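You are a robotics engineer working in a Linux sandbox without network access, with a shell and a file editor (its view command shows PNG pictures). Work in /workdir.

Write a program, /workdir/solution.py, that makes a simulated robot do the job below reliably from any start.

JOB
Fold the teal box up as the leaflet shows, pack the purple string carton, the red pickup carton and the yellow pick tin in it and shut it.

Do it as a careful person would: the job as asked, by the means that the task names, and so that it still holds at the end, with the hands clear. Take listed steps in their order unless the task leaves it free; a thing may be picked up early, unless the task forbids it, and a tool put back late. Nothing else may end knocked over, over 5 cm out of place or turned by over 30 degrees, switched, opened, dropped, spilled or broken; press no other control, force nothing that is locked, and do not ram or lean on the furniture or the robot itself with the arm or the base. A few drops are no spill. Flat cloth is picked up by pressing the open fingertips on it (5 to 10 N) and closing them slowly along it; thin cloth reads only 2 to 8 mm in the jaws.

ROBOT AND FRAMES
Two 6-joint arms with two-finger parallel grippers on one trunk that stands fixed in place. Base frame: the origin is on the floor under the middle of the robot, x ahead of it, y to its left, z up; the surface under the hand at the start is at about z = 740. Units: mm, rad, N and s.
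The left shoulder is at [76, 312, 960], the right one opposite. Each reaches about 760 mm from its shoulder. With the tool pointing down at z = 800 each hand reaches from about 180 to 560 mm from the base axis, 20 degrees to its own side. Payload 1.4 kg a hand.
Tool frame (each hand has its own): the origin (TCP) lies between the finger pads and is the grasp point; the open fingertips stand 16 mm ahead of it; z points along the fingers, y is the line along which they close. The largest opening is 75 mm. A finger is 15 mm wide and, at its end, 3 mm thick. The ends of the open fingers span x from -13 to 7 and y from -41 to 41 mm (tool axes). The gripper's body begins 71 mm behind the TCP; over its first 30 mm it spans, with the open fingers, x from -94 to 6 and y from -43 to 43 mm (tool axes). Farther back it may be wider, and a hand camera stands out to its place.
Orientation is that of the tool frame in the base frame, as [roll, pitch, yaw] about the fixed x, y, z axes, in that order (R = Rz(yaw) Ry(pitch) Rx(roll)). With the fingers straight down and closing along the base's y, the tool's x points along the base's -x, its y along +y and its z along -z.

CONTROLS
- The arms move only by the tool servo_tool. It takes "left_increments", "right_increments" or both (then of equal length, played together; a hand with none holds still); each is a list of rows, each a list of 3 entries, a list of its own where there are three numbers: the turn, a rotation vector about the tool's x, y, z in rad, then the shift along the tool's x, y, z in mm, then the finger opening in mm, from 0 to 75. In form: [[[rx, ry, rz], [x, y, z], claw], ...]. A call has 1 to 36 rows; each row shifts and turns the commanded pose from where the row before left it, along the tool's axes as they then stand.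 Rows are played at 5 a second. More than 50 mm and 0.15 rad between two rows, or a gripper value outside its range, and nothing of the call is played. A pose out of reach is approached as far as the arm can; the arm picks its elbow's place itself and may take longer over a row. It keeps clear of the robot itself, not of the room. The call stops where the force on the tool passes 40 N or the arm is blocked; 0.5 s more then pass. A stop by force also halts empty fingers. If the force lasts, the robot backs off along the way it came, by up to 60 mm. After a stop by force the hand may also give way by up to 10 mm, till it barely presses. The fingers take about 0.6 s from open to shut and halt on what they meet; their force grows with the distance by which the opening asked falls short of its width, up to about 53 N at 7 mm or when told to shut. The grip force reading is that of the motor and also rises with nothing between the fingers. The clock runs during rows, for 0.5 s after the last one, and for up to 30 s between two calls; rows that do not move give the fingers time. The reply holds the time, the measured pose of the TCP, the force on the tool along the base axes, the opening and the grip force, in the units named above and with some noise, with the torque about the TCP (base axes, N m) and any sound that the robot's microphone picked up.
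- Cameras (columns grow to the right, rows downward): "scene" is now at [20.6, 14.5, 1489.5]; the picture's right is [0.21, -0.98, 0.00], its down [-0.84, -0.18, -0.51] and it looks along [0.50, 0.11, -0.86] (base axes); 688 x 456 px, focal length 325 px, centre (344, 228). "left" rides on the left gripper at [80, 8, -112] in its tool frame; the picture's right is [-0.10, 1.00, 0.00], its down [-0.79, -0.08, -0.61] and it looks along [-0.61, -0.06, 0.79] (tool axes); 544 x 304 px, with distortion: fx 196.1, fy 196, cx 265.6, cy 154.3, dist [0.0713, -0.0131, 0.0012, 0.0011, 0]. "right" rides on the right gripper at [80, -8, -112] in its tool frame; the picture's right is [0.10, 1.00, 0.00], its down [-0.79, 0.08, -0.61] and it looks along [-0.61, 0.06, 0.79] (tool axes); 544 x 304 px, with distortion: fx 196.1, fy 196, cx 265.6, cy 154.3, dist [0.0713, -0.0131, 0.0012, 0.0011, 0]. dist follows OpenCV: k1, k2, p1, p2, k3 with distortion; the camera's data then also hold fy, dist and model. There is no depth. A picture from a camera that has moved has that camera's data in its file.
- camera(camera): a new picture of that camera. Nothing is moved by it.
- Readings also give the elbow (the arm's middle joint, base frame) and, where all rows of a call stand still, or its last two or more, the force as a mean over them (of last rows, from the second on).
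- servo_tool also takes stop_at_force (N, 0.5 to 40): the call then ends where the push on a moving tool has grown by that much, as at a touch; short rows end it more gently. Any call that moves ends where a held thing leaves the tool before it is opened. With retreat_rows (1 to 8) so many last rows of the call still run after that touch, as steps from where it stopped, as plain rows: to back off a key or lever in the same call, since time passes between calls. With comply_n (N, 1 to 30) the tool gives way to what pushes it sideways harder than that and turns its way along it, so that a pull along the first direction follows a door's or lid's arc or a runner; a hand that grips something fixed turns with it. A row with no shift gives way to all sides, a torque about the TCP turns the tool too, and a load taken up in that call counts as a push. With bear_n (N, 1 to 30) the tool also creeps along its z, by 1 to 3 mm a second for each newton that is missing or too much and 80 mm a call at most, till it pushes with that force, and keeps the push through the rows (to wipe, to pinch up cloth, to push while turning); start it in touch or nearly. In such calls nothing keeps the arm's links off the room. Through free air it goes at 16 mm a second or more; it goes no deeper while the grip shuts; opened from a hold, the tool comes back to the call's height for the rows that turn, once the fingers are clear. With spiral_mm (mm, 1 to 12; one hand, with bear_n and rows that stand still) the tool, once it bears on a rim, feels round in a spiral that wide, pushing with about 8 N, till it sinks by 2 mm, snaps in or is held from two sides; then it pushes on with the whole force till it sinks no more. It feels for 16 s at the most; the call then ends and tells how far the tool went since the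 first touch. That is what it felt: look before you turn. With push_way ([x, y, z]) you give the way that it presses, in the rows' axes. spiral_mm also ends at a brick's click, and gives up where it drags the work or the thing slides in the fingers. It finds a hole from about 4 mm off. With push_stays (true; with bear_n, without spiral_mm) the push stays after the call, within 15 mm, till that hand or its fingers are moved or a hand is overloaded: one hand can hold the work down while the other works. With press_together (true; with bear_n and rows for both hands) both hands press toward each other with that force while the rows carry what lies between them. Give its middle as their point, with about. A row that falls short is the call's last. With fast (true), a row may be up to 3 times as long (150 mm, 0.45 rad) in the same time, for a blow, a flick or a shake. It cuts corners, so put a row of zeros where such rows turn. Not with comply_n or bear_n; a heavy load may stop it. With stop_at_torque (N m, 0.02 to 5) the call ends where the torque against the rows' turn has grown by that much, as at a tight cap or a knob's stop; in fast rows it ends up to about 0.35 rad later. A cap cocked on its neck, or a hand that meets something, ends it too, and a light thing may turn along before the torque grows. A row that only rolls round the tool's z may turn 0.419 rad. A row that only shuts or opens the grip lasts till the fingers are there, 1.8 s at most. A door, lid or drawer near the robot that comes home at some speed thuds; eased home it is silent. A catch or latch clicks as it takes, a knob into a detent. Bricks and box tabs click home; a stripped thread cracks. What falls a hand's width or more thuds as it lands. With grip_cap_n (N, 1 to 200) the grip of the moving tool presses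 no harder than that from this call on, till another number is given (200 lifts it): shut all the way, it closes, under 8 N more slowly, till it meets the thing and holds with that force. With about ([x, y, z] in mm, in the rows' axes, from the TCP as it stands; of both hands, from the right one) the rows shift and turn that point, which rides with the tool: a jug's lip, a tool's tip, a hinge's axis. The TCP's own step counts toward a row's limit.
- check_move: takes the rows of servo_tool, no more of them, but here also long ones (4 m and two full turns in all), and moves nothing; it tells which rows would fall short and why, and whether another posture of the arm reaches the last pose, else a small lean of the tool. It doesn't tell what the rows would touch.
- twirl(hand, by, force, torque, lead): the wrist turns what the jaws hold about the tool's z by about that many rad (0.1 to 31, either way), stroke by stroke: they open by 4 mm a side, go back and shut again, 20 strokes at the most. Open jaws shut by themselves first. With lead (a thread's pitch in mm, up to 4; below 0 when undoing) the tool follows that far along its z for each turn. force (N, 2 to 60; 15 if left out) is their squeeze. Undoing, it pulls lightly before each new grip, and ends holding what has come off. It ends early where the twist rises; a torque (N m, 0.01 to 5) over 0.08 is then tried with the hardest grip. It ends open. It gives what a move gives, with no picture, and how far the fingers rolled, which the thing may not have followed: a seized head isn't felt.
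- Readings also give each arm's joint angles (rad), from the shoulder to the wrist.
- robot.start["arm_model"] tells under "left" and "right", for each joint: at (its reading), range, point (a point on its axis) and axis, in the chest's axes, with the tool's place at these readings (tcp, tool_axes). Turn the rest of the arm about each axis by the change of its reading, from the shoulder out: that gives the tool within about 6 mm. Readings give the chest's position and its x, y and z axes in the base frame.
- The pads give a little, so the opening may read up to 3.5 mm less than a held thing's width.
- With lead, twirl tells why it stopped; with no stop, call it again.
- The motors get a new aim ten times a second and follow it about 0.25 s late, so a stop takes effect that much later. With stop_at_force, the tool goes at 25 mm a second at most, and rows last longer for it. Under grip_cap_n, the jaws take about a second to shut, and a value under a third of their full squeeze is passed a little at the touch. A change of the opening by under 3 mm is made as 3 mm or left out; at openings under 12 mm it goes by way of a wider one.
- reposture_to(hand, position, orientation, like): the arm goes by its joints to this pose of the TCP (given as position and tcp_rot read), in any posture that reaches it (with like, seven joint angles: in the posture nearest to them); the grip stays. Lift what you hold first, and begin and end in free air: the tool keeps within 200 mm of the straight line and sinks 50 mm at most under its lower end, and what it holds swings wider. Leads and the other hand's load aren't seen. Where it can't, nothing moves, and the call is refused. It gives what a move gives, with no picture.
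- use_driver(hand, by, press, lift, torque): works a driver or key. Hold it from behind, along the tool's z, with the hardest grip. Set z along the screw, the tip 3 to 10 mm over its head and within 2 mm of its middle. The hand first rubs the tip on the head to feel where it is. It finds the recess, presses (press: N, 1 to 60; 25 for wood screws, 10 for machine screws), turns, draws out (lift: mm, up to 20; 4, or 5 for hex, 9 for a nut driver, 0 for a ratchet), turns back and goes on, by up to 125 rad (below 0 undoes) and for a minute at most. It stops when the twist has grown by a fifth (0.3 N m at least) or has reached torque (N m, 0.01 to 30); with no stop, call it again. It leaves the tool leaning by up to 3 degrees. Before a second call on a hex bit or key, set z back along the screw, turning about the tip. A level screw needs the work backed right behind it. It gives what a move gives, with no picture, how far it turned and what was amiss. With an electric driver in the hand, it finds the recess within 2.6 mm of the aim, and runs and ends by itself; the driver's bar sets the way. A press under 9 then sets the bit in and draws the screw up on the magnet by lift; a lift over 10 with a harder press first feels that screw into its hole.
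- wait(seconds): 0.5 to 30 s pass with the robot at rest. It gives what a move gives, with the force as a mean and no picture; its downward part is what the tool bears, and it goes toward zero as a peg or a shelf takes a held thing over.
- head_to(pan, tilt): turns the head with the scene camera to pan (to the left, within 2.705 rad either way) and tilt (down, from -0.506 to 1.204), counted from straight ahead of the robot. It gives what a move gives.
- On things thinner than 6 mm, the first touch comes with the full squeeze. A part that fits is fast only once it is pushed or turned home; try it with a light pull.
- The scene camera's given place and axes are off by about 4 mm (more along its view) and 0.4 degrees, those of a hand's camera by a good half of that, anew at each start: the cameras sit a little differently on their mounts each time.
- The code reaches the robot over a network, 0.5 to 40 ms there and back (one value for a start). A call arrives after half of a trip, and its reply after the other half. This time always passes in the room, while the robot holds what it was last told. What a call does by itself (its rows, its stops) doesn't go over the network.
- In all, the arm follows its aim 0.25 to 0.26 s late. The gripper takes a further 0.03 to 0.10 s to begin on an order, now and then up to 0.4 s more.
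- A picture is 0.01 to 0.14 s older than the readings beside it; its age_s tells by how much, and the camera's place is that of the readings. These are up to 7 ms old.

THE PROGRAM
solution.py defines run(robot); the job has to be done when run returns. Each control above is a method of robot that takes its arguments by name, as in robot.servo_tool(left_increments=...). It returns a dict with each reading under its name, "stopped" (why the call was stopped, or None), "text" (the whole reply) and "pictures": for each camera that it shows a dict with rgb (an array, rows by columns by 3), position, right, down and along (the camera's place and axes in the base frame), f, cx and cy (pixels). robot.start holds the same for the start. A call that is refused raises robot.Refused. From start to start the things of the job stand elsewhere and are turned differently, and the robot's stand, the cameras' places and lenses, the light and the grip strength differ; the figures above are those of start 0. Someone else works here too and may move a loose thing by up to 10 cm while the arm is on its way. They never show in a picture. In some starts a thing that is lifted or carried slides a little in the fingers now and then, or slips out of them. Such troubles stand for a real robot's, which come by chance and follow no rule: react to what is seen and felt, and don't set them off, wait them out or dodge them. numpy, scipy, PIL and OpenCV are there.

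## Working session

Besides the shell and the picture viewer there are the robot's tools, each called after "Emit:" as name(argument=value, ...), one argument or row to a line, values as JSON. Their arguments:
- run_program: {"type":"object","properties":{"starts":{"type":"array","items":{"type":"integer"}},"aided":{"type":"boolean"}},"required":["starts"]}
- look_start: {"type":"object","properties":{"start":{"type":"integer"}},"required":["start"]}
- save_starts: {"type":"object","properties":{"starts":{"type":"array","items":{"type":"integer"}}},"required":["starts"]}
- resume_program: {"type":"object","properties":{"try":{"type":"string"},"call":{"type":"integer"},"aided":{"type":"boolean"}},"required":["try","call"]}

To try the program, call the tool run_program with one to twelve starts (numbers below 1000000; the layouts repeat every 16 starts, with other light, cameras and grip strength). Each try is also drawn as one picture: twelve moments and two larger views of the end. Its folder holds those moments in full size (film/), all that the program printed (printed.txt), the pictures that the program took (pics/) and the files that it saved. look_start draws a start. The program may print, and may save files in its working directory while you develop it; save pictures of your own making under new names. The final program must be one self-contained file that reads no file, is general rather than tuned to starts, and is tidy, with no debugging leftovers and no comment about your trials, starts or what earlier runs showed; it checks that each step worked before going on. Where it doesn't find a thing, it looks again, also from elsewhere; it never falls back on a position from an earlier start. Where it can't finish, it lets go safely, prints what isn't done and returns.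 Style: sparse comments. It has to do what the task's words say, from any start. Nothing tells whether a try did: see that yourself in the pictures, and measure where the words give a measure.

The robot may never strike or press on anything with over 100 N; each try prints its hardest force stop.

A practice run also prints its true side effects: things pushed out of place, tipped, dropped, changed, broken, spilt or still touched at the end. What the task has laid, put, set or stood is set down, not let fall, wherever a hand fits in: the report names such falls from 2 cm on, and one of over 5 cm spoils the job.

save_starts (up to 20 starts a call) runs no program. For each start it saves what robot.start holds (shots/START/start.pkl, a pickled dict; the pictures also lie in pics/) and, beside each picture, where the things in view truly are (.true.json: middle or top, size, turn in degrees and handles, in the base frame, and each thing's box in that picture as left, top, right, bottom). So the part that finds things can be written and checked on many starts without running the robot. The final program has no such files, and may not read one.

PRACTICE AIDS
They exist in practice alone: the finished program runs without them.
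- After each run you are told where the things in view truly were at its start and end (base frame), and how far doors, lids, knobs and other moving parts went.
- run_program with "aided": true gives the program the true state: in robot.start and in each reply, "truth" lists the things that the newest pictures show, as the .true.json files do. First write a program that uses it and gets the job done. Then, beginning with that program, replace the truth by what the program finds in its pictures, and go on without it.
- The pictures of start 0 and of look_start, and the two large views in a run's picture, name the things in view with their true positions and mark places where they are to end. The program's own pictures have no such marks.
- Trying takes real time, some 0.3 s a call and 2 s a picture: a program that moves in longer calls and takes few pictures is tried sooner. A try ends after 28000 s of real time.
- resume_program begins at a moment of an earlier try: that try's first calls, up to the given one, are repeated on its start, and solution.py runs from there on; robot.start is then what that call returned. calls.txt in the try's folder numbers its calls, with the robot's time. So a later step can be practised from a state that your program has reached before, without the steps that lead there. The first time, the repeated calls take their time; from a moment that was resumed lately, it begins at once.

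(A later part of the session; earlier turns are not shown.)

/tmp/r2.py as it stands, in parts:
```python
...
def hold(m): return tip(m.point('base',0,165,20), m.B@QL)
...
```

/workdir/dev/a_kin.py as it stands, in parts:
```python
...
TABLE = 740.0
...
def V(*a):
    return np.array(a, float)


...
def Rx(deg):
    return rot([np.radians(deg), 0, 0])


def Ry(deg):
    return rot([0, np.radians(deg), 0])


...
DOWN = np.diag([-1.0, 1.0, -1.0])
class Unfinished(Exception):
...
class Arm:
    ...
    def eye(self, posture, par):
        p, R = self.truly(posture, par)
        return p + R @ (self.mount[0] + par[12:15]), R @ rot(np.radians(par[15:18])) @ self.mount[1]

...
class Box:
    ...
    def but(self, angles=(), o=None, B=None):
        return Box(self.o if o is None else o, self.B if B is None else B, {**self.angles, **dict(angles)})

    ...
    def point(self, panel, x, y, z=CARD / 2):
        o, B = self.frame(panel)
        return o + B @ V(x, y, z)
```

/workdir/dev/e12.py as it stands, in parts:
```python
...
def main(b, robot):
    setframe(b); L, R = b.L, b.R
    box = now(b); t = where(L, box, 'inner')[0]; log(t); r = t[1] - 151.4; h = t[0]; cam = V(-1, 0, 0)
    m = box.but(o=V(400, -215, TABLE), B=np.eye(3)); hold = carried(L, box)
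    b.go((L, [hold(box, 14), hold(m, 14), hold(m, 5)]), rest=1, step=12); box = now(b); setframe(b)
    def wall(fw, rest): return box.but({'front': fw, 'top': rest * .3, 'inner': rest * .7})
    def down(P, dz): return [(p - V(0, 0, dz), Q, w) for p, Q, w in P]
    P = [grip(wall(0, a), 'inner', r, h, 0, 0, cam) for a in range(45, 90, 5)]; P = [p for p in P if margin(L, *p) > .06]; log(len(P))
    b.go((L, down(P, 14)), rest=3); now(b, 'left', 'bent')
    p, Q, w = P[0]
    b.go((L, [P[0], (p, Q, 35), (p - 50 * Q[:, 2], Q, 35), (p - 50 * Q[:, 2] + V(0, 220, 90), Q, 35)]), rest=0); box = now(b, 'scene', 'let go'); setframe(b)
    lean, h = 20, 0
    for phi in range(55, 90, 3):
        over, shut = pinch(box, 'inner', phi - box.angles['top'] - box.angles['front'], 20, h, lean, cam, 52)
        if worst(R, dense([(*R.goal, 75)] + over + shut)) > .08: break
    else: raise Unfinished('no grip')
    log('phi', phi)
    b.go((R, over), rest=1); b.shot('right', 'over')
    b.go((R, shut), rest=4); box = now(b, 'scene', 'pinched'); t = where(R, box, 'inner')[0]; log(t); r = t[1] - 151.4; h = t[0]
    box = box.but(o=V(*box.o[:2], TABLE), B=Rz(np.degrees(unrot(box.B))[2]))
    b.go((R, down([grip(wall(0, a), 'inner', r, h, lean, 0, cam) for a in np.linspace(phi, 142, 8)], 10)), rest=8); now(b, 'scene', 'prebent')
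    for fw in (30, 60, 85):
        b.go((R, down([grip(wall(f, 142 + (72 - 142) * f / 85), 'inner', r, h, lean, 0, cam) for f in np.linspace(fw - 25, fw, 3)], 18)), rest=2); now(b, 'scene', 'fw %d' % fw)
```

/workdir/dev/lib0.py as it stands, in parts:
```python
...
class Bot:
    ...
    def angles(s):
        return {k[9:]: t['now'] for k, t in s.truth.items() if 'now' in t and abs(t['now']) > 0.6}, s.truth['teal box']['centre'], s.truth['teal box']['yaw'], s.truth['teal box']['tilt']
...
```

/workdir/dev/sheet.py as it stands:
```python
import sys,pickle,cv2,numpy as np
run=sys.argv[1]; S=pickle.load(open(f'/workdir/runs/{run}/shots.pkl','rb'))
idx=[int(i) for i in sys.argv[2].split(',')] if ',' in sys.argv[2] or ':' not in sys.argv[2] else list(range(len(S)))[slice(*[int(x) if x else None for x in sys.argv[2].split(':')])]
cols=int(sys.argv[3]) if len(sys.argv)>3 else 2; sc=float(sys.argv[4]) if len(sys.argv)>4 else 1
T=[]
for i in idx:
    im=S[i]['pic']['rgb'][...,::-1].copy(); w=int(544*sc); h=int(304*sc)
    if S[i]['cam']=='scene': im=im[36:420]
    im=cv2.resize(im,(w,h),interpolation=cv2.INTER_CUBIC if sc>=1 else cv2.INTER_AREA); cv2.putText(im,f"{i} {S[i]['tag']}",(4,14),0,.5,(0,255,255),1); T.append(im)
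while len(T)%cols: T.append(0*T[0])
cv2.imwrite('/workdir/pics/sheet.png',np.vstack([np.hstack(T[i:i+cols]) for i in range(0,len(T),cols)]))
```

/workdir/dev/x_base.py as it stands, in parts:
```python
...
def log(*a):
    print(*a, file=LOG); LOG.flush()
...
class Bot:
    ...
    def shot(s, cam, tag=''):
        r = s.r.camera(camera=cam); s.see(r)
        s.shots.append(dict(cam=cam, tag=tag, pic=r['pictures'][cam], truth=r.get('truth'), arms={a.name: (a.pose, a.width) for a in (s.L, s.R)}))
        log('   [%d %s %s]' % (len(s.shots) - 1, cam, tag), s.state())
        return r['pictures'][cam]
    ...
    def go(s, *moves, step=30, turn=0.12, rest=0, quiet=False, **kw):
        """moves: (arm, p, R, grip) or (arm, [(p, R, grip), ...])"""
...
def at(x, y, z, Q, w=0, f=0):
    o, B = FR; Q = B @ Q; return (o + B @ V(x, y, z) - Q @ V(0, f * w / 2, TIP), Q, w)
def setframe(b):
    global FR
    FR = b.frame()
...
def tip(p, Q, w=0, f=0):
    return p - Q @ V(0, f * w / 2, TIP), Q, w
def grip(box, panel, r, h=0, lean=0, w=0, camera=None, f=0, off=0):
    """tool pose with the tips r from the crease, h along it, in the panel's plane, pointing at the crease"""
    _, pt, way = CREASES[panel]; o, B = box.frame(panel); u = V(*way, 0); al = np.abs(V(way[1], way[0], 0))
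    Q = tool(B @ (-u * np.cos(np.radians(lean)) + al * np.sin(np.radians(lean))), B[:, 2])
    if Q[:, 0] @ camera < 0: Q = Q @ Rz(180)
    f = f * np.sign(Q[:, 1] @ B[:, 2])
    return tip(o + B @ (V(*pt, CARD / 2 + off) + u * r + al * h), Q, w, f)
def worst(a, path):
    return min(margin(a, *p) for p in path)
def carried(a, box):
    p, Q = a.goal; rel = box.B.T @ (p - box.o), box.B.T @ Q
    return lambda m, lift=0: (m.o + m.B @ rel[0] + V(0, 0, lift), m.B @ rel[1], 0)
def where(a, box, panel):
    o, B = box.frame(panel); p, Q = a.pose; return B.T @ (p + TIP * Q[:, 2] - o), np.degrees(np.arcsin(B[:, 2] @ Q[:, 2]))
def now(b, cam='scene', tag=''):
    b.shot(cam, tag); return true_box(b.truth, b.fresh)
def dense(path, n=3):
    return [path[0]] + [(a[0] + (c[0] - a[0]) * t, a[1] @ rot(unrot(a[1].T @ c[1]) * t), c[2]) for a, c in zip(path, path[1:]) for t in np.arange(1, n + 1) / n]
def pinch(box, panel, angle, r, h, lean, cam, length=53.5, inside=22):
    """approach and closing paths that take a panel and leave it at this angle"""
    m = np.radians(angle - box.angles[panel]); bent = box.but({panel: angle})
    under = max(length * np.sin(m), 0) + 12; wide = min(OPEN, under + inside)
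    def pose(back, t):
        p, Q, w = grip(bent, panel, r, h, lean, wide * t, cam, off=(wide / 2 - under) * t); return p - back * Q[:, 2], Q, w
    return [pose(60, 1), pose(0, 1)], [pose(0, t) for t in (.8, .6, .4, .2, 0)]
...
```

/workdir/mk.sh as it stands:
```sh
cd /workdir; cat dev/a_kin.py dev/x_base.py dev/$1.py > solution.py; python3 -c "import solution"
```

View /workdir/pics/sheet.png

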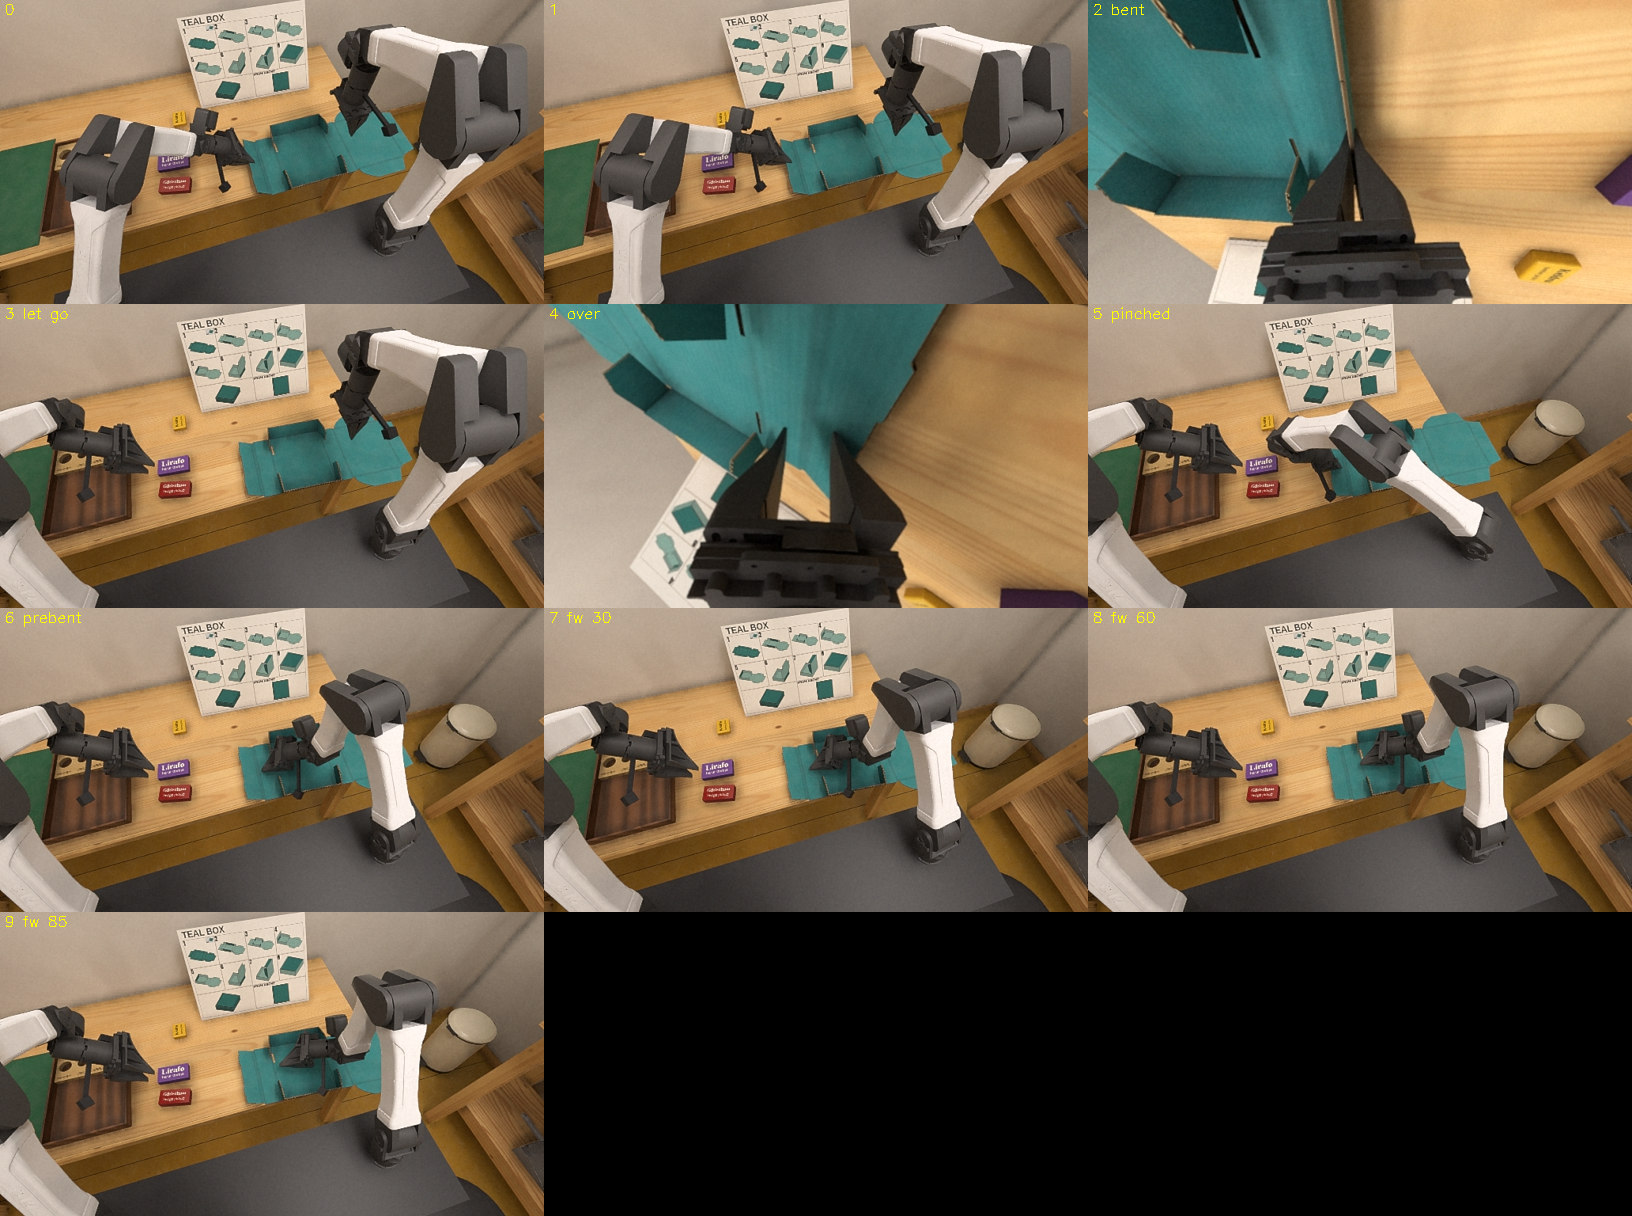

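```bash
cd /workdir; sed -i "s/box = now(b, 'scene', 'let go'); setframe(b)/box = now(b, 'scene', 'let go').but({'inner': 35, 'top': 8}); setframe(b)/" dev/e12.py; sed -i "s/box = now(b, 'scene', 'pinched'); t = where(R, box, 'inner')\[0\]; log(t); r = t\[1\] - 151.4; h = t\[0\]/box = now(b, 'left', 'pinched'); r = 20/; s/now(b, 'scene', 'prebent')/now(b, 'left', 'prebent'); now(b, 'right')/; s/now(b, 'scene', 'fw %d' % fw)/now(b, 'left', 'fw %d' % fw); now(b, 'right')/" dev/e12.py; sh mk.sh e12; tail -8 dev/e12.py
```

```text
    else: raise Unfinished('no grip')
    log('phi', phi)
    b.go((R, over), rest=1); b.shot('right', 'over')
    b.go((R, shut), rest=4); box = now(b, 'left', 'pinched'); r = 20
    box = box.but(o=V(*box.o[:2], TABLE), B=Rz(np.degrees(unrot(box.B))[2]))
    b.go((R, down([grip(wall(0, a), 'inner', r, h, lean, 0, cam) for a in np.linspace(phi, 142, 8)], 10)), rest=8); now(b, 'left', 'prebent'); now(b, 'right')
    for fw in (30, 60, 85):
        b.go((R, down([grip(wall(f, 142 + (72 - 142) * f / 85), 'inner', r, h, lean, 0, cam) for f in np.linspace(fw - 25, fw, 3)], 18)), rest=2); now(b, 'left', 'fw %d' % fw); now(b, 'right')
```

Emit:
resume_program(
  try="028_start1",
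  call=139,
  aided=true,
)

```text
start 1: the program ran to its end; ended at 264 s after 23 calls; force stops 0; side effects: order box inner is still touched; picture: runs/034_start1/film.png
truly, at the start (base frame, mm): teal box middle [424.0, -125.0, 741.0], turned -177.0 degrees; purple string carton middle [483.0, 184.0, 750.0], turned -95.0 degrees; teal box inside top [424.0, -127.0, 743.0], turned -177.0 degrees; red pickup carton middle [396.0, 186.0, 753.0], turned -102.0 degrees; yellow pick tin middle [656.0, 148.0, 749.0], turned -2.0 degrees; teal box right side middle [296.0, -132.0, 741.0], turned to -0.0 degrees (shut 90.0, open 0.0); teal box right front ear middle [290.0, -14.0, 741.0], turned to -0.0 degrees (shut 90.0, open 0.0); teal box right back ear middle [302.0, -249.0, 741.0], turned to 0.0 degrees (shut 90.0, open 0.0); teal box front wall middle [418.0, -7.0, 741.0], turned to -0.0 degrees (shut 90.0, open 0.0); teal box wall top middle [416.0, 23.0, 741.0], turned to -0.0 degrees (shut 90.0, open 0.0); teal box inner wall middle [415.0, 52.0, 741.0], turned to -0.0 degrees (shut 90.0, open 0.0); teal box back wall middle [430.0, -243.0, 741.0], turned to -0.0 degrees (shut 90.0, open 0.0); caddy middle [500.0, 440.0, 756.0], turned -90.0 degrees; teal box right lid wing middle [318.0, -366.0, 741.0], turned to 0.0 degrees (shut 90.0, open 0.0); teal box left side middle [552.0, -118.0, 741.0], turned to 0.0 degrees (shut 90.0, open 0.0); teal box left front ear middle [546.0, -1.0, 741.0], turned to -0.0 degrees (shut 90.0, open 0.0)
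truly, at the end (base frame, mm): teal box middle [390.0, -286.0, 755.0], turned 177.0 degrees; purple string carton middle [483.0, 184.0, 750.0], turned -95.0 degrees; teal box inside top [390.0, -288.0, 756.0], turned 177.0 degrees; red pickup carton middle [396.0, 186.0, 753.0], turned -102.0 degrees; yellow pick tin middle [656.0, 148.0, 749.0], turned -2.0 degrees; teal box inner wall middle [397.0, -161.0, 789.0], turned to 134.8 degrees (shut 90.0, open 0.0); teal box front wall middle [397.0, -169.0, 770.0], turned to 6.9 degrees (shut 90.0, open 0.0); teal box wall top middle [399.0, -140.0, 777.0], turned to 7.7 degrees (shut 90.0, open 0.0); teal box right front ear middle [313.0, -195.0, 799.0], turned to 85.9 degrees (shut 90.0, open 0.0); teal box left front ear middle [476.0, -202.0, 797.0], turned to 80.8 degrees (shut 90.0, open 0.0); teal box right side middle [280.0, -282.0, 780.0], turned to 71.3 degrees (shut 90.0, open 0.0); teal box left side middle [498.0, -295.0, 780.0], turned to 74.9 degrees (shut 90.0, open 0.0); teal box right back ear middle [303.0, -374.0, 779.0], turned to 86.4 degrees (shut 90.0, open 0.0); teal box left back ear middle [465.0, -385.0, 778.0], turned to 82.6 degrees (shut 90.0, open 0.0); teal box back wall middle [384.0, -403.0, 744.0], turned to 3.5 degrees (shut 90.0, open 0.0); caddy middle [500.0, 440.0, 756.0], turned -90.0 degrees
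truly, parts that move: teal box right side turns from 90 (shut) to 0 (open) degrees: -0 at the start, -0 to 71.5 on the way, 71.3 at the end; teal box right front ear turns from 90 (shut) to 0 (open) degrees: -0 at the start, -0 to 86.3 on the way, 85.9 at the end; teal box right back ear turns from 90 (shut) to 0 (open) degrees: 0 at the start, 0 to 86.7 on the way, 86.4 at the end; teal box front wall turns from 90 (shut) to 0 (open) degrees: -0 at the start, -0 to 6.9 on the way, 6.9 at the end; teal box wall top turns from 90 (shut) to 0 (open) degrees: -0 at the start, -0 to 12.1 on the way, 7.7 at the end; teal box inner wall turns from 90 (shut) to 0 (open) degrees: -0 at the start, -0 to 134.8 on the way, 134.8 at the end; teal box back wall turns from 90 (shut) to 0 (open) degrees: -0 at the start, -0 to 3.5 on the way, 3.5 at the end; teal box right lid wing turns from 90 (shut) to 0 (open) degrees: 0 at the start, 0 to 0.2 on the way, 0.2 at the end
```

```bash
cd /workdir; r=$(ls runs | tail -1); tail -n +9 runs/$r/log.txt; python3 dev/sheet.py $r 4: 3 1
```

```text
   [3 scene let go] iw=69.1? lbe=82.9 lfe=81.0 llw=1.3 ls=74.9 rbe=86.6 rfe=86.2 rs=71.4 wt=12.0? box [391.0, -224.0, 741.0] 176.0 tilt 0
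phi 58
247 right tip [  1.1 163.8  20. ] err [1.2 0.4 1.4] rot [ 0.4 -0.2 -0.3] F [2.8 6.6 0.1] w 47.1  
   [4 right over] iw=33.8 lbe=82.9 lfe=81.0 llw=1.3? ls=74.9 rbe=86.6 rfe=86.2 rs=71.4 wt=1.2 box [391.0, -224.0, 741.0] 176.0 tilt 0
255 right tip [  1.4 158.7  25.2] err [ 1.3 -3.1  5.4] rot [-1.2 -0.2  0.5] F [1.8 2.5 1. ] w 2.8  
   [5 left pinched] iw=50.9 lbe=82.6 lfe=80.8 llw=1.3? ls=74.9 rbe=86.4 rfe=85.9 rs=71.4 wt=4.2 box [391.0, -233.0, 741.0] 176.0 tilt 0
260 right tip [  8.  138.9  17.9] err [7.7 5.  9.5] rot [ 1.5 -1.4 -0.2] F [1.7 0.7 2.5] w 2.8  
   [6 left prebent] iw=134.7 lbe=82.6 lfe=80.8 llw=1.3? ls=74.9 rbe=86.4 rfe=85.9 rs=71.4 wt=7.8 box [399.0, -227.0, 741.0] 176.0 tilt 0
   [7 right ] iw=134.7 lbe=82.6 lfe=80.8 llw=1.3? ls=74.9 rbe=86.4 rfe=85.9 rs=71.4 wt=7.8 box [399.0, -227.0, 741.0] 176.0 tilt 0
261 right tip [ -5.4 117.6  26.3] err [ 2.1  0.8 -0.6] rot [-0.3 -0.4 -0.3] F [ 0.6  1.3 -1.4] w 2.8  
   [8 left fw 30] bw=0.8 fw=5.1 iw=132.7 lbe=82.6 lfe=80.8 llw=1.3? ls=74.9 rbe=86.4 rfe=85.9 rs=71.4 wt=7.7 box [394.0, -240.0, 743.0] 177.0 tilt 1
   [9 right ] bw=0.8 fw=5.1 iw=132.7 lbe=82.6 lfe=80.8 llw=1.3? ls=74.9 rbe=86.4 rfe=85.9 rs=71.4 wt=7.7 box [394.0, -240.0, 743.0] 177.0 tilt 1
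263 right tip [  0.9 108.4  42.7] err [ 2.4  1.2 -2.5] rot [-0.7 -0.4 -0.4] F [ 1.   0.4 -1.4] w 2.8  
   [10 left fw 60] bw=3.1 fw=6.5 iw=132.5 lbe=82.6 lfe=80.8 llw=1.3? ls=74.9 rbe=86.4 rfe=85.9 rs=71.4 wt=7.7 box [393.0, -260.0, 750.0] 177.0 tilt 4
   [11 right ] bw=3.1 fw=6.5 iw=132.5 lbe=82.6 lfe=80.8 llw=1.3? ls=74.9 rbe=86.4 rfe=85.9 rs=71.4 wt=7.7 box [393.0, -260.0, 750.0] 177.0 tilt 4
264 right tip [  0.3 101.3  50.3] err [ 2.3 -1.2 -0.3] rot [-0.6 -0.4 -0.6] F [-1.7 -0.1  1.3] w 2.8  
   [12 left fw 85] bw=3.5 fw=6.9 iw=134.8 lbe=82.6 lfe=80.8 llw=1.3? ls=74.9 rbe=86.4 rfe=85.9 rs=71.3 wt=7.7 box [390.0, -286.0, 755.0] 177.0 tilt 6
   [13 right ] bw=3.5 fw=6.9 iw=134.8 lbe=82.6 lfe=80.8 llw=1.3? ls=74.9 rbe=86.4 rfe=85.9 rs=71.3 wt=7.7 box [390.0, -286.0, 755.0] 177.0 tilt 6
```

View /workdir/pics/sheet.png

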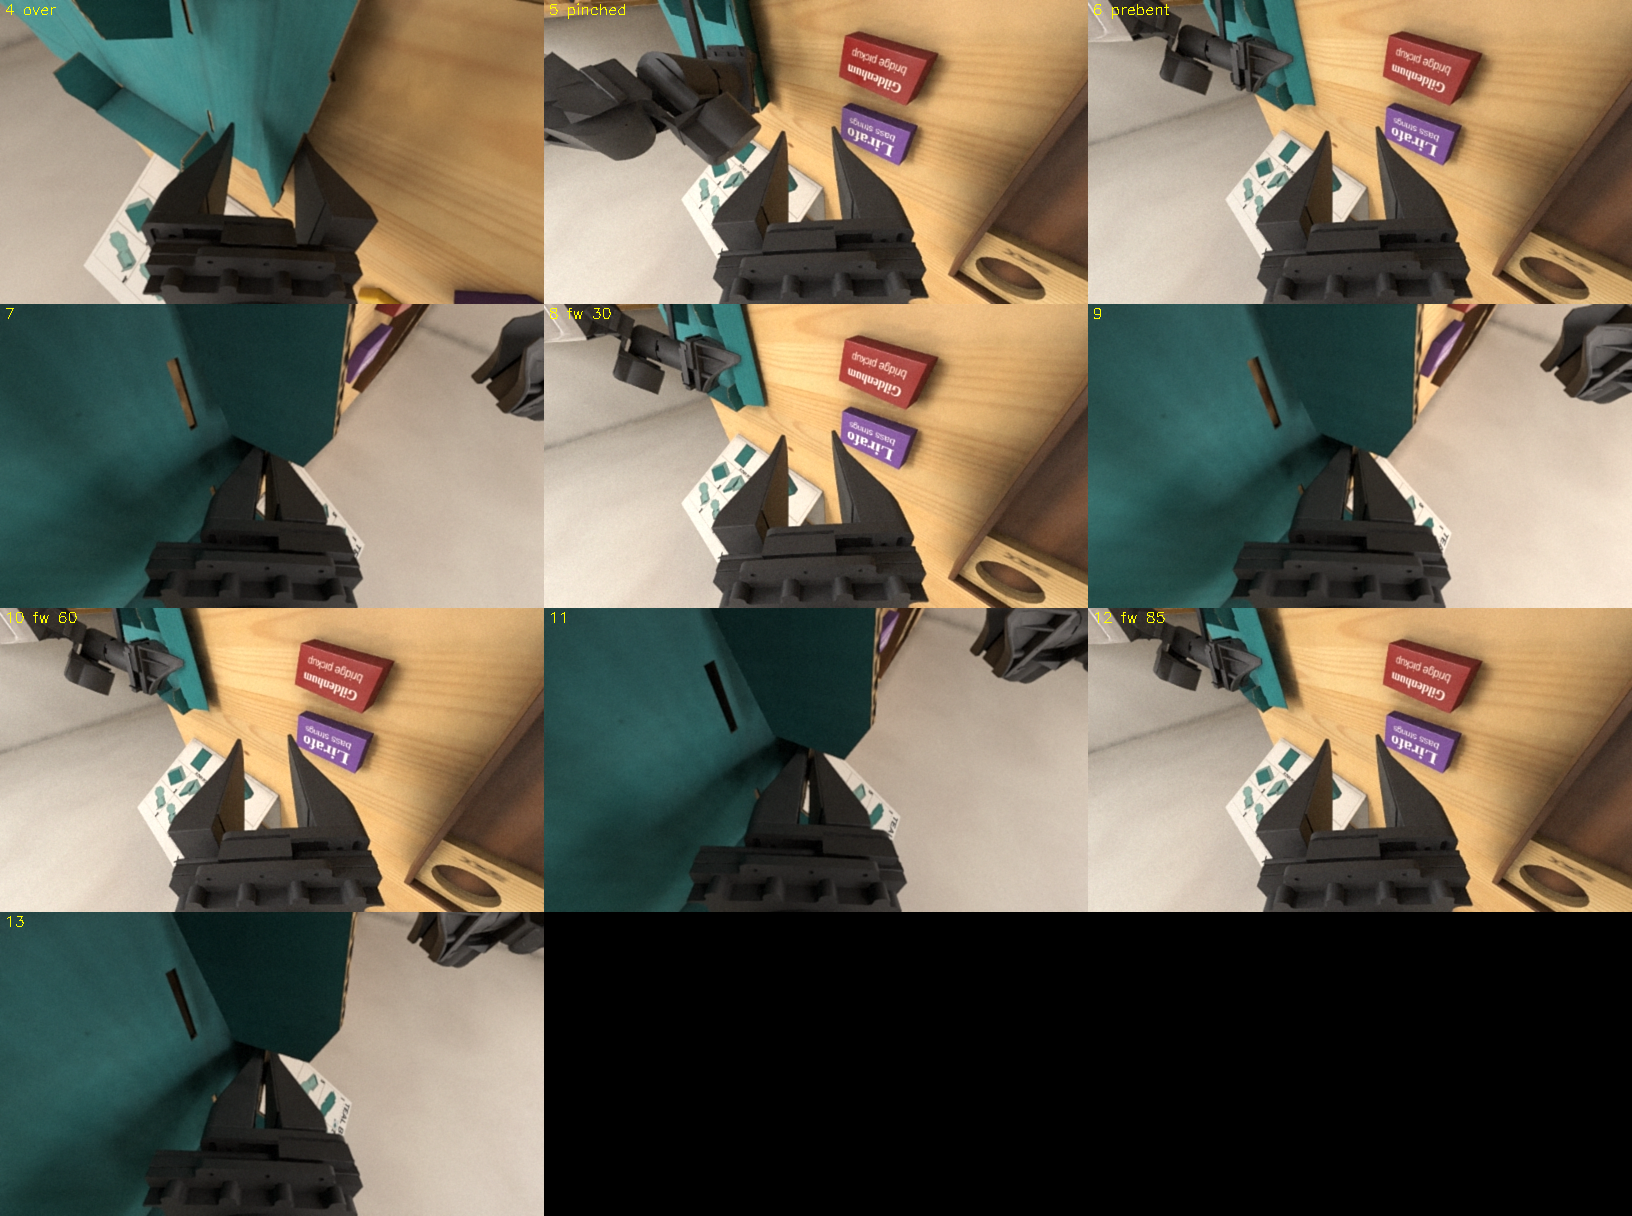

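```bash
cd /workdir; sed -n '/^RESUME/,$p' runs/030_start1/solution.py; cat runs/030_start1/log.txt | cut -c1-220
```

```text
RESUME = '028_start1'
def main(b, robot):
    setframe(b); L, R = b.L, b.R
    box = now(b); t = where(L, box, 'inner')[0]; log(t); r = t[1] - 151.4; h = t[0]; cam = V(-1, 0, 0)
    m = box.but(o=V(400, -205, TABLE), B=np.eye(3)); hold = carried(L, box)
    b.go((L, [hold(box, 14), hold(m, 14), hold(m, 5)]), rest=1, step=12); box = now(b); setframe(b)
    def wall(fw, rest): return box.but({'front': fw, 'top': rest * .3, 'inner': rest * .7})
    H = Rx(15) @ DOWN
    b.go((R, [at(20, -40, 60, H), at(20, -40, 10, H)]), rest=1); b.go((R, [at(20, -40, -14, H)]), rest=1, step=5)
    P = []
    for fw in range(0, 65, 5):
        p, Q, w = grip(wall(fw, 44 - fw * .5), 'inner', r, h, 0, 0, cam)
        if margin(L, p, Q) < .06: break
        P.append((p, Q, w))
    log('fw', fw)
    b.go((L, P), rest=3); box = now(b, 'scene', 'raised')
    p, Q, w = P[-1]
    b.go((L, [tip(p + TIP * Q[:, 2], Q, 40, -1), tip(p + TIP * Q[:, 2] + V(0, 50, 10), Q, 40, -1)]), rest=1); box = now(b, 'left', 'let go'); setframe(b)
    def push(m, r, off, tilt, w=0):
        Q = box.B @ Rx(-tilt) @ Ry(-25) @ DOWN; return tip(m.point('inner', -5, 151.4 + r, -off), Q, w, -1)
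    fw, rest = box.angles['front'], box.angles['top'] + box.angles['inner']
    b.go((L, [push(box, 85, 10, 40), push(box, 60, 22, 40), push(box, 32, 15, 40)]), rest=1); b.shot('left', 'ready')
    def straddle(rest, lead, tilt, r=32):
        m = wall(90, rest); p = box.B.T @ (m.point('inner', 0, 151.4 + r, lead) - box.o)
        return push(m, r, -lead, tilt, max(6, 96 - p[1]))
    for k, P in enumerate([[push(wall(f, rest + 25 * (f - fw) / (90 - fw)), 30, -3, 40 - f / 9) for f in np.linspace(fw, 90, 6)], [push(wall(90, a), 30, -8, 28) for a in (60, 75)],
                           [straddle(90, 8, 25), straddle(105, 8, 22)], [straddle(120, 8, 18), straddle(135, 6, 12)], [straddle(150, 3, 8), straddle(165, 0, 4)]]):
        b.go((L, P), rest=2, step=10); b.shot('left', 'p%d' % k); b.shot('right')
    b.go((L, [straddle(180, 3, 0)]), rest=4, step=5, grip_cap_n=25); b.shot('left', 'shut'); b.shot('right'); log(b.last['text'])
    p, Q = L.goal
    b.go((L, [(p, Q, 42), (p + V(0, 0, 45), Rx(-10) @ Q, 42)]), rest=2, grip_cap_n=200); b.shot('left', 'open'); b.shot('right'); b.shot('scene')
   [0 scene ] fw=1.0 iw=33.7 lbe=82.9 lfe=81.1 llw=1.3? ls=74.9 rbe=86.7 rfe=86.3 rs=71.5 wt=9.0 box [389.0, -237.0, 742.0] 180.0 tilt 0
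[ 12.2 176.8   1.4]
236 left tip [ 19.2 202.8  23.4] err [ 2.1 -7.4 11.9] rot [-2.2 -0.8 -0.9] F [-0.8  0.6  2.6] w 2.2  
   [1 scene ] fw=3.2 iw=32.3 lbe=82.9 lfe=81.1 llw=1.3? ls=74.9 rbe=86.7 rfe=86.2 rs=71.5 wt=8.6 box [393.0, -205.0, 741.0] 179.0 tilt 0
239 right tip [ 22.7 -40.9  11.3] err [ 2.7 -0.8  1.4] rot [-0.3 -0.6  0. ] F [-1.6 -0.   2. ] w 0.0  
240 right tip [ 22.5 -40.6   4. ] err [ 2.5 -0.6 18.1] rot [-0.1 -0.5 -0.1] F [-4.5 -1.  10.8] w 0.0  
fw 60
244 left tip [ 23.  139.6  72.7] err [10.5 10.9 -5.2] rot [ 2.7 -3.2 -1.5] F [-6.4  8.  -1.8] w 2.2  
   [2 scene raised] fw=45.7 iw=24.7 lbe=82.9 lfe=81.0 llw=1.3? ls=74.9 rbe=86.7 rfe=86.2 rs=71.4 wt=6.2 box [398.0, -201.0, 742.0] 176.0 tilt 0
245 left tip [ -3.4 192.1  80.4] err [ 0.4 -1.3 -2.2] rot [0.4 0.4 0.3] F [ 3.  -0.6  0.1] w 40.0  
   [3 left let go] fw=19.2 iw=18.6 lbe=82.8 lfe=81.0 llw=1.3? ls=74.9 rbe=86.6 rfe=86.2 rs=71.4 wt=1.2 box [398.0, -202.0, 741.0] 176.0 tilt 0
248 left tip [ -7.4 184.1  28.4] err [-2.4  0.7 -0.3] rot [ 0.2  0.2 -0.1] F [-1.3  0.7  1.7] w 0.0  
   [4 left ready] fw=19.2 iw=18.6 lbe=82.8 lfe=81.0 llw=1.3? ls=74.9 rbe=86.6 rfe=86.2 rs=71.4 wt=1.2 box [398.0, -202.0, 741.0] 176.0 tilt 0
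252 left tip [-1.4 78.  80.7] err [ 3.8  9.8 -1.1] rot [1.5 0.1 0.9] F [-1.3  4.2  1.3] w 0.0  
   [5 left p0] fw=93.7 iw=25.0 lbe=82.8 lfe=102.5 llw=1.3? ls=73.6 rbe=86.6 rfe=100.9 rs=71.3 wt=6.0 box [398.0, -202.0, 741.0] 176.0 tilt 0
   [6 right ] fw=93.7 iw=25.0 lbe=82.8 lfe=102.5 llw=1.3? ls=73.6 rbe=86.6 rfe=100.9 rs=71.3 wt=6.0 box [398.0, -202.0, 741.0] 176.0 tilt 0
254 left tip [-1.5 63.3 73.7] err [ 3.6  5.2 11. ] rot [ 0.4 -0.1  0.5] F [-3.8  4.6  4. ] w 0.0  
   [7 left p1] fw=102.3 iw=31.7 lbe=82.8 lfe=136.8 llw=1.3? ls=68.5 rbe=86.6 rfe=138.1 rs=68.9 wt=11.5 box [398.0, -202.0, 741.0] 176.0 tilt 0
   [8 right ] fw=102.3 iw=31.7 lbe=82.8 lfe=136.8 llw=1.3? ls=68.5 rbe=86.6 rfe=138.1 rs=68.8 wt=11.5 box [398.0, -202.0, 741.0] 176.0 tilt 0
256 left tip [ 0.9 65.4 61.2] err [ 5.5 -9.5 22.3] rot [-2.8 -1.2 -0. ] F [-2.7  3.   5.8] w 36.3  
   [9 left p2] fw=106.3 iw=40.1 lbe=82.8 lfe=143.8 llw=1.3? ls=65.0 rbe=86.6 rfe=144.4 rs=65.0 wt=17.2 box [398.0, -202.0, 741.0] 176.0 tilt 0
   [10 right ] fw=106.3 iw=40.1 lbe=82.8 lfe=143.8 llw=1.3? ls=65.0 rbe=86.6 rfe=144.3 rs=65.0 wt=17.2 box [398.0, -202.0, 741.0] 176.0 tilt 0
257 left tip [ 2.6 63.1 60.2] err [  7.  -16.7  29.6] rot [-4.5 -1.8 -0.3] F [-2.6  3.6  6.1] w 28.8  
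   [11 left p3] fw=108.6 iw=41.6 lbe=82.8 lfe=146.7 llw=1.3? ls=62.3 rbe=86.6 rfe=146.7 rs=62.1 wt=20.2 box [398.0, -202.0, 741.0] 176.0 tilt 0
   [12 right ] fw=108.6 iw=41.6 lbe=82.8 lfe=146.7 llw=1.3? ls=62.3 rbe=86.6 rfe=146.6 rs=62.1 wt=20.2 box [398.0, -202.0, 741.0] 176.0 tilt 0
258 left tip [ 3.5 63.8 61.7] err [  8.  -20.6  34.6] rot [-5.3 -1.9 -0.3] F [ 3.3 -4.9  7.1] w 19.8  
   [13 left p4] fw=110.0 iw=40.0 lbe=82.8 lfe=147.9 llw=1.3? ls=60.5 rbe=86.6 rfe=147.8 rs=60.3 wt=20.7 box [398.0, -202.0, 741.0] 176.0 tilt 0
   [14 right ] fw=110.0 iw=40.0 lbe=82.8 lfe=147.8 llw=1.3? ls=60.5 rbe=86.6 rfe=147.8 rs=60.3 wt=20.7 box [398.0, -202.0, 741.0] 176.0 tilt 0
260 left tip [ 5.2 63.7 62.6] err [  9.2 -26.   37.1] rot [-6.3 -3.3 -0.3] F [ 1.7 -7.5  7.5] w 11.2  
   [15 left shut] fw=110.6 iw=38.8 lbe=82.8 lfe=146.9 llw=1.3? ls=58.7 rbe=86.6 rfe=146.6 rs=58.4 wt=20.4 box [398.0, -202.0, 741.0] 176.0 tilt 0
   [16 right ] fw=110.7 iw=38.7 lbe=82.8 lfe=146.9 llw=1.3? ls=58.7 rbe=86.6 rfe=146.6 rs=58.4 wt=20.4 box [398.0, -202.0, 741.0] 176.0 tilt 0
clock: 260.5
left_position: [395.1, -150.6, 827.6]
left_tcp_rot: [-2.963, 0.534, -3.129]
left_contact_force: [1.2, -7.6, 7.5]
left_mean force: [-4.56, 4.68, 7.15]
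left_torque: [0.14, 0.16, -0.02]
left_width: 11.2
left_finger_force: 0.0
left_joint angles: [0.97, 0.939, 0.0, 1.108, 0.63, 1.895, 0.855]
left_elbow: [192.1, 108.2, 1115.9]
right_position: [415.2, -247.8, 755.6]
right_tcp_rot: [2.901, 0.026, 3.077]
right_contact_force: [-1.6, -1.7, 9.3]
right_mean force: [-2.14, -1.36, 9.91]
right_torque: [-0.04, 0.06, 0.03]
right_width: 0.0
right_finger_force: 41.5
right_joint angles: [0.024, 0.735, 0.0, 1.785, 0.574, 1.333, 0.093]
right_elbow: [257.1, -295.1, 1156.0]
left joints allow a turn about the tool's z of: [2.967, -1.222]
chest position: [-0.4, 0.2, 960.2]
chest axes: [[1.0, 0.0, 0.0003], [0.0, 1.0, -0.0001], [-0.0003, 0.0001, 1.0]]
head pan, tilt: [-0.286, 1.052]
262 left tip [ 2.9 88.7 72.6] err [ 7.3 -0.4  0.8] rot [-0.2 -1.5  1. ] F [ 1.  -0.4  0.6] w 42.2  
   [17 left open] fw=101.9 iw=24.8 lbe=82.8 lfe=117.3 llw=1.3? ls=56.7 rbe=86.6 rfe=117.2 rs=56.4 wt=11.6 box [398.0, -202.0, 741.0] 176.0 tilt 0
   [18 right ] fw=101.9 iw=24.8 lbe=82.8 lfe=117.3 llw=1.3? ls=56.7 rbe=86.6 rfe=117.2 rs=56.4 wt=11.6 box [398.0, -202.0, 741.0] 176.0 tilt 0
   [19 scene ] fw=101.9 iw=24.8 lbe=82.8 lfe=117.3 llw=1.3? ls=56.7 rbe=86.6 rfe=117.2 rs=56.4 wt=11.6 box [398.0, -202.0, 741.0] 176.0 tilt 0
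```

```bash
cd /workdir; cat > dev/e13.py <<'E'
RESUME = '028_start1'
def main(b, robot):
    setframe(b); L, R = b.L, b.R
    box = now(b); t = where(L, box, 'inner')[0]; log(t); r = t[1] - 151.4; h = t[0]; cam = V(-1, 0, 0)
    m = box.but(o=V(392, -222, TABLE), B=np.eye(3)); hold = carried(L, box)
    b.go((L, [hold(box, 14), hold(m, 14), hold(m, 5)]), rest=1, step=12); box = now(b); setframe(b)
    def wall(fw, rest, top=.1): return box.but({'front': fw, 'top': rest * top, 'inner': rest * (1 - top)})
    def down(P, dz): return [(p - V(0, 0, dz), Q, w) for p, Q, w in P]
    H = Rx(15) @ DOWN
    def pin():
        b.go((R, [at(20, -40, 90, H), at(20, -40, 10, H)]), rest=0); b.go((R, [at(20, -40, -14, H)]), rest=1, step=5)
    def lift(fw, el=50, lean=0, back=0):
        Q = box.B @ Rx(el - 90) @ Ry(-lean) @ DOWN
        return tip(wall(fw, 0).point('front', 0, 134, -17 * np.tan(np.radians(max(el - fw, 0)))) - back * Q[:, 2], Q, 72, 1)
    pin()
    b.go((L, [grip(wall(fw, 50 - fw), 'inner', r, h, 0, 0, cam) for fw in (10, 20, 30)]), rest=1); b.shot('left', 'lifted')
    b.go((L, [lift(28, back=45), lift(28)]), rest=1, step=15); b.shot('left', 'under')
    b.go((L, [lift(fw) for fw in range(30, 101, 10)]), rest=5); b.shot('left', 'raised'); b.shot('right')
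    b.go((L, [lift(fw) for fw in range(90, 39, -25)] + [lift(35, back=90)]), rest=0); box = now(b, 'left', 'let go'); setframe(b)
    p, Q = L.goal; b.go((L, p + V(0, 200, 70), Q, 72), (R, [at(20, -40, 130, H)])); now(b, 'right', 'free'); box = now(b); setframe(b)
    lean, h = 20, 0; fw = box.angles['front']
    for phi in range(int(fw + box.angles['top'] + box.angles['inner']), 100, 3):
        over, shut = pinch(box, 'inner', phi - box.angles['top'] - fw, 20, h, lean, cam, 52)
        if worst(R, dense([(*R.goal, 75)] + over + shut)) > .08: break
    else: raise Unfinished('no grip')
    log('phi', phi)
    b.go((R, over), rest=1); b.shot('right', 'over')
    b.go((R, shut), rest=4); b.shot('left', 'pinched')
    if not 1.5 < R.width < 7: raise Unfinished('missed')
    S = [(fw + (12 - fw) * t, phi + (155 - phi) * t) for t in np.linspace(0, 1, 9)]
    b.go((R, down([grip(wall(f, a - f), 'inner', 20, h, lean, 0, cam) for f, a in S], 8)), rest=8); b.shot('left', 'prebent'); b.shot('right')
    P = [grip(wall(f, a - f), 'inner', 20, h, lean, 0, cam) for f, a in ((20, 140), (30, 115))]; p, Q, w = P[-1]
    b.go((R, P + [(p, Q, 45), (p - 60 * Q[:, 2], Q, 45)]), rest=1); b.shot('left', 'free'); box = now(b, 'right'); box = now(b)
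E
sh mk.sh e13
```

```text
(no output)
```

Emit:
resume_program(
  try="028_start1",
  call=139,
  aided=true,
)

```text
start 1: the program ran to its end; ended at 253 s after 18 calls; force stops 0; side effects: none; picture: runs/035_start1/film.png
truly, at the start (base frame, mm): teal box middle [424.0, -125.0, 741.0], turned -177.0 degrees; purple string carton middle [483.0, 184.0, 750.0], turned -95.0 degrees; teal box inside top [424.0, -127.0, 743.0], turned -177.0 degrees; red pickup carton middle [396.0, 186.0, 753.0], turned -102.0 degrees; yellow pick tin middle [656.0, 148.0, 749.0], turned -2.0 degrees; teal box right side middle [296.0, -132.0, 741.0], turned to -0.0 degrees (shut 90.0, open 0.0); teal box right front ear middle [290.0, -14.0, 741.0], turned to -0.0 degrees (shut 90.0, open 0.0); teal box right back ear middle [302.0, -249.0, 741.0], turned to 0.0 degrees (shut 90.0, open 0.0); teal box front wall middle [418.0, -7.0, 741.0], turned to -0.0 degrees (shut 90.0, open 0.0); teal box wall top middle [416.0, 23.0, 741.0], turned to -0.0 degrees (shut 90.0, open 0.0); teal box inner wall middle [415.0, 52.0, 741.0], turned to -0.0 degrees (shut 90.0, open 0.0); teal box back wall middle [430.0, -243.0, 741.0], turned to -0.0 degrees (shut 90.0, open 0.0); caddy middle [500.0, 440.0, 756.0], turned -90.0 degrees; teal box right lid wing middle [318.0, -366.0, 741.0], turned to 0.0 degrees (shut 90.0, open 0.0); teal box left side middle [552.0, -118.0, 741.0], turned to 0.0 degrees (shut 90.0, open 0.0); teal box left front ear middle [546.0, -1.0, 741.0], turned to -0.0 degrees (shut 90.0, open 0.0)
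truly, at the end (base frame, mm): teal box middle [390.0, -219.0, 741.0], turned 177.0 degrees; purple string carton middle [483.0, 184.0, 750.0], turned -95.0 degrees; teal box inside top [390.0, -221.0, 743.0], turned 177.0 degrees; red pickup carton middle [396.0, 186.0, 753.0], turned -102.0 degrees; yellow pick tin middle [656.0, 148.0, 749.0], turned -2.0 degrees; teal box inner wall middle [399.0, -56.0, 786.0], turned to 18.8 degrees (shut 90.0, open 0.0); teal box wall top middle [398.0, -77.0, 766.0], turned to 1.3 degrees (shut 90.0, open 0.0); teal box front wall middle [397.0, -104.0, 753.0], turned to 25.2 degrees (shut 90.0, open 0.0); teal box right front ear middle [313.0, -125.0, 776.0], turned to 86.2 degrees (shut 90.0, open 0.0); teal box left front ear middle [476.0, -131.0, 775.0], turned to 81.0 degrees (shut 90.0, open 0.0); teal box right side middle [281.0, -214.0, 767.0], turned to 71.4 degrees (shut 90.0, open 0.0); teal box left side middle [499.0, -225.0, 767.0], turned to 74.9 degrees (shut 90.0, open 0.0); teal box right back ear middle [304.0, -305.0, 776.0], turned to 86.6 degrees (shut 90.0, open 0.0); teal box left back ear middle [466.0, -316.0, 775.0], turned to 82.8 degrees (shut 90.0, open 0.0); teal box back wall middle [384.0, -338.0, 742.0], turned to 0.0 degrees (shut 90.0, open 0.0); caddy middle [500.0, 440.0, 756.0], turned -90.0 degrees
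truly, parts that move: teal box right side turns from 90 (shut) to 0 (open) degrees: -0 at the start, -0 to 71.5 on the way, 71.4 at the end; teal box right front ear turns from 90 (shut) to 0 (open) degrees: -0 at the start, -0 to 86.3 on the way, 86.2 at the end; teal box right back ear turns from 90 (shut) to 0 (open) degrees: 0 at the start, 0 to 86.7 on the way, 86.6 at the end; teal box front wall turns from 90 (shut) to 0 (open) degrees: -0 at the start, -0 to 54.8 on the way, 25.2 at the end; teal box wall top turns from 90 (shut) to 0 (open) degrees: -0 at the start, -0 to 9 on the way, 1.3 at the end; teal box inner wall turns from 90 (shut) to 0 (open) degrees: -0 at the start, -0 to 33.7 on the way, 18.8 at the end; teal box back wall turns from 90 (shut) to 0 (open) degrees: -0 at the start, -0 to 0.1 on the way, 0 at the end; teal box right lid wing turns from 90 (shut) to 0 (open) degrees: 0 at the start, 0 to 0 on the way, 0 at the end
```

```bash
cd /workdir; r=$(ls runs | tail -1); cat runs/$r/log.txt; python3 dev/sheet.py $r 2: 4 .75
```

```text
   [0 scene ] fw=1.0 iw=33.7 lbe=82.9 lfe=81.1 llw=1.3? ls=74.9 rbe=86.7 rfe=86.3 rs=71.5 wt=9.0 box [389.0, -237.0, 742.0] 180.0 tilt 0
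[ 12.2 176.8   1.4]
236 left tip [ 12.  185.2  23.6] err [ 2.8 -8.  12. ] rot [-2.2 -0.9 -0.8] F [0.2 0.  2.4] w 2.2  
   [1 scene ] fw=3.2 iw=32.4 lbe=82.9 lfe=81.1 llw=1.3? ls=74.9 rbe=86.7 rfe=86.2 rs=71.5 wt=8.6 box [386.0, -223.0, 741.0] 179.0 tilt 0
238 right tip [ 23.  -40.7  11.5] err [ 3.  -0.6  1.5] rot [-0.3 -0.3 -0.2] F [1.1 0.3 2.5] w 0.0  
240 right tip [ 22.5 -40.1   4. ] err [ 2.6  0.1 18. ] rot [-0.3 -0.1 -0.1] F [-4.7 -0.5 11.2] w 0.0  
241 left tip [ 23.6 167.8  39.4] err [ 11.2   7.8 -11.4] rot [ 1.7 -2.9  0.5] F [ 2.4  0.3 -2.5] w 2.2  
   [2 left lifted] fw=13.9 iw=29.3 lbe=82.9 lfe=81.0 llw=1.3? ls=74.9 rbe=86.7 rfe=86.2 rs=71.4 wt=8.2 box [391.0, -219.0, 741.0] 177.0 tilt 0
243 left tip [ -5.7 115.   28. ] err [ 3.  13.4 -9.3] rot [2.7 0.6 1.2] F [1.4 1.8 0.4] w 72.2  
   [3 left under] fw=11.3 iw=29.7 lbe=82.8 lfe=81.0 llw=1.3? ls=74.9 rbe=86.7 rfe=86.2 rs=71.4 wt=8.0 box [391.0, -219.0, 741.0] 177.0 tilt 0
246 left tip [-5.2 78.1 48.5] err [  2.1  23.  -18.6] rot [5.2 1.1 1.7] F [-2.5  7.1  0.6] w 72.5  
   [4 left raised] fw=54.8 iw=18.4 lbe=82.8 lfe=81.0 llw=1.3? ls=74.9 rbe=86.7 rfe=86.2 rs=71.4 wt=1.2 box [390.0, -220.0, 741.0] 177.0 tilt 0
   [5 right ] fw=54.8 iw=18.4 lbe=82.8 lfe=81.0 llw=1.3? ls=74.9 rbe=86.7 rfe=86.2 rs=71.4 wt=1.2 box [390.0, -220.0, 741.0] 177.0 tilt 0
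248 left tip [ -7.5 154.5 109.2] err [ 1.9 -2.5 -3.7] rot [0.3 0.1 0.4] F [ 5.6 -3.9 -2.3] w 72.2  
   [6 left let go] fw=25.2 iw=18.8 lbe=82.8 lfe=81.0 llw=1.3? ls=74.9 rbe=86.6 rfe=86.2 rs=71.4 wt=1.3 box [391.0, -220.0, 741.0] 177.0 tilt 0
250 left tip [-23.4 355.5 178.1] err [-2.4 -1.1 -4.8] rot [0.2 0.5 0.3] F [-2.2 -0.7 -3.1] w 72.2  
250 right tip [ 17.9 -40.4 126.6] err [-2.1 -0.5 -3.5] rot [0.2 0.4 0.1] F [-0.8  0.2 -2.4] w 0.0  
   [7 right free] fw=25.2 iw=18.8 lbe=82.8 lfe=81.0 llw=1.3? ls=74.9 rbe=86.6 rfe=86.2 rs=71.4 wt=1.3 box [390.0, -219.0, 741.0] 177.0 tilt 0
   [8 scene ] fw=25.2 iw=18.8 lbe=82.8 lfe=81.0 llw=1.3? ls=74.9 rbe=86.6 rfe=86.2 rs=71.4 wt=1.3 box [390.0, -219.0, 741.0] 177.0 tilt 0
phi 60
253 right tip [-14.9 163.1  95.8] err [-13.7   4.5  52.7] rot [4.8 1.9 0.1] F [-0.7 -0.1  0.3] w 47.1  ['right hand out of reach, approached as far as the arm can: row 9 (row 9: the arm would meet the other arm; short by 25.0 mm and 0.087 rad)']
UNFINISHED 
```

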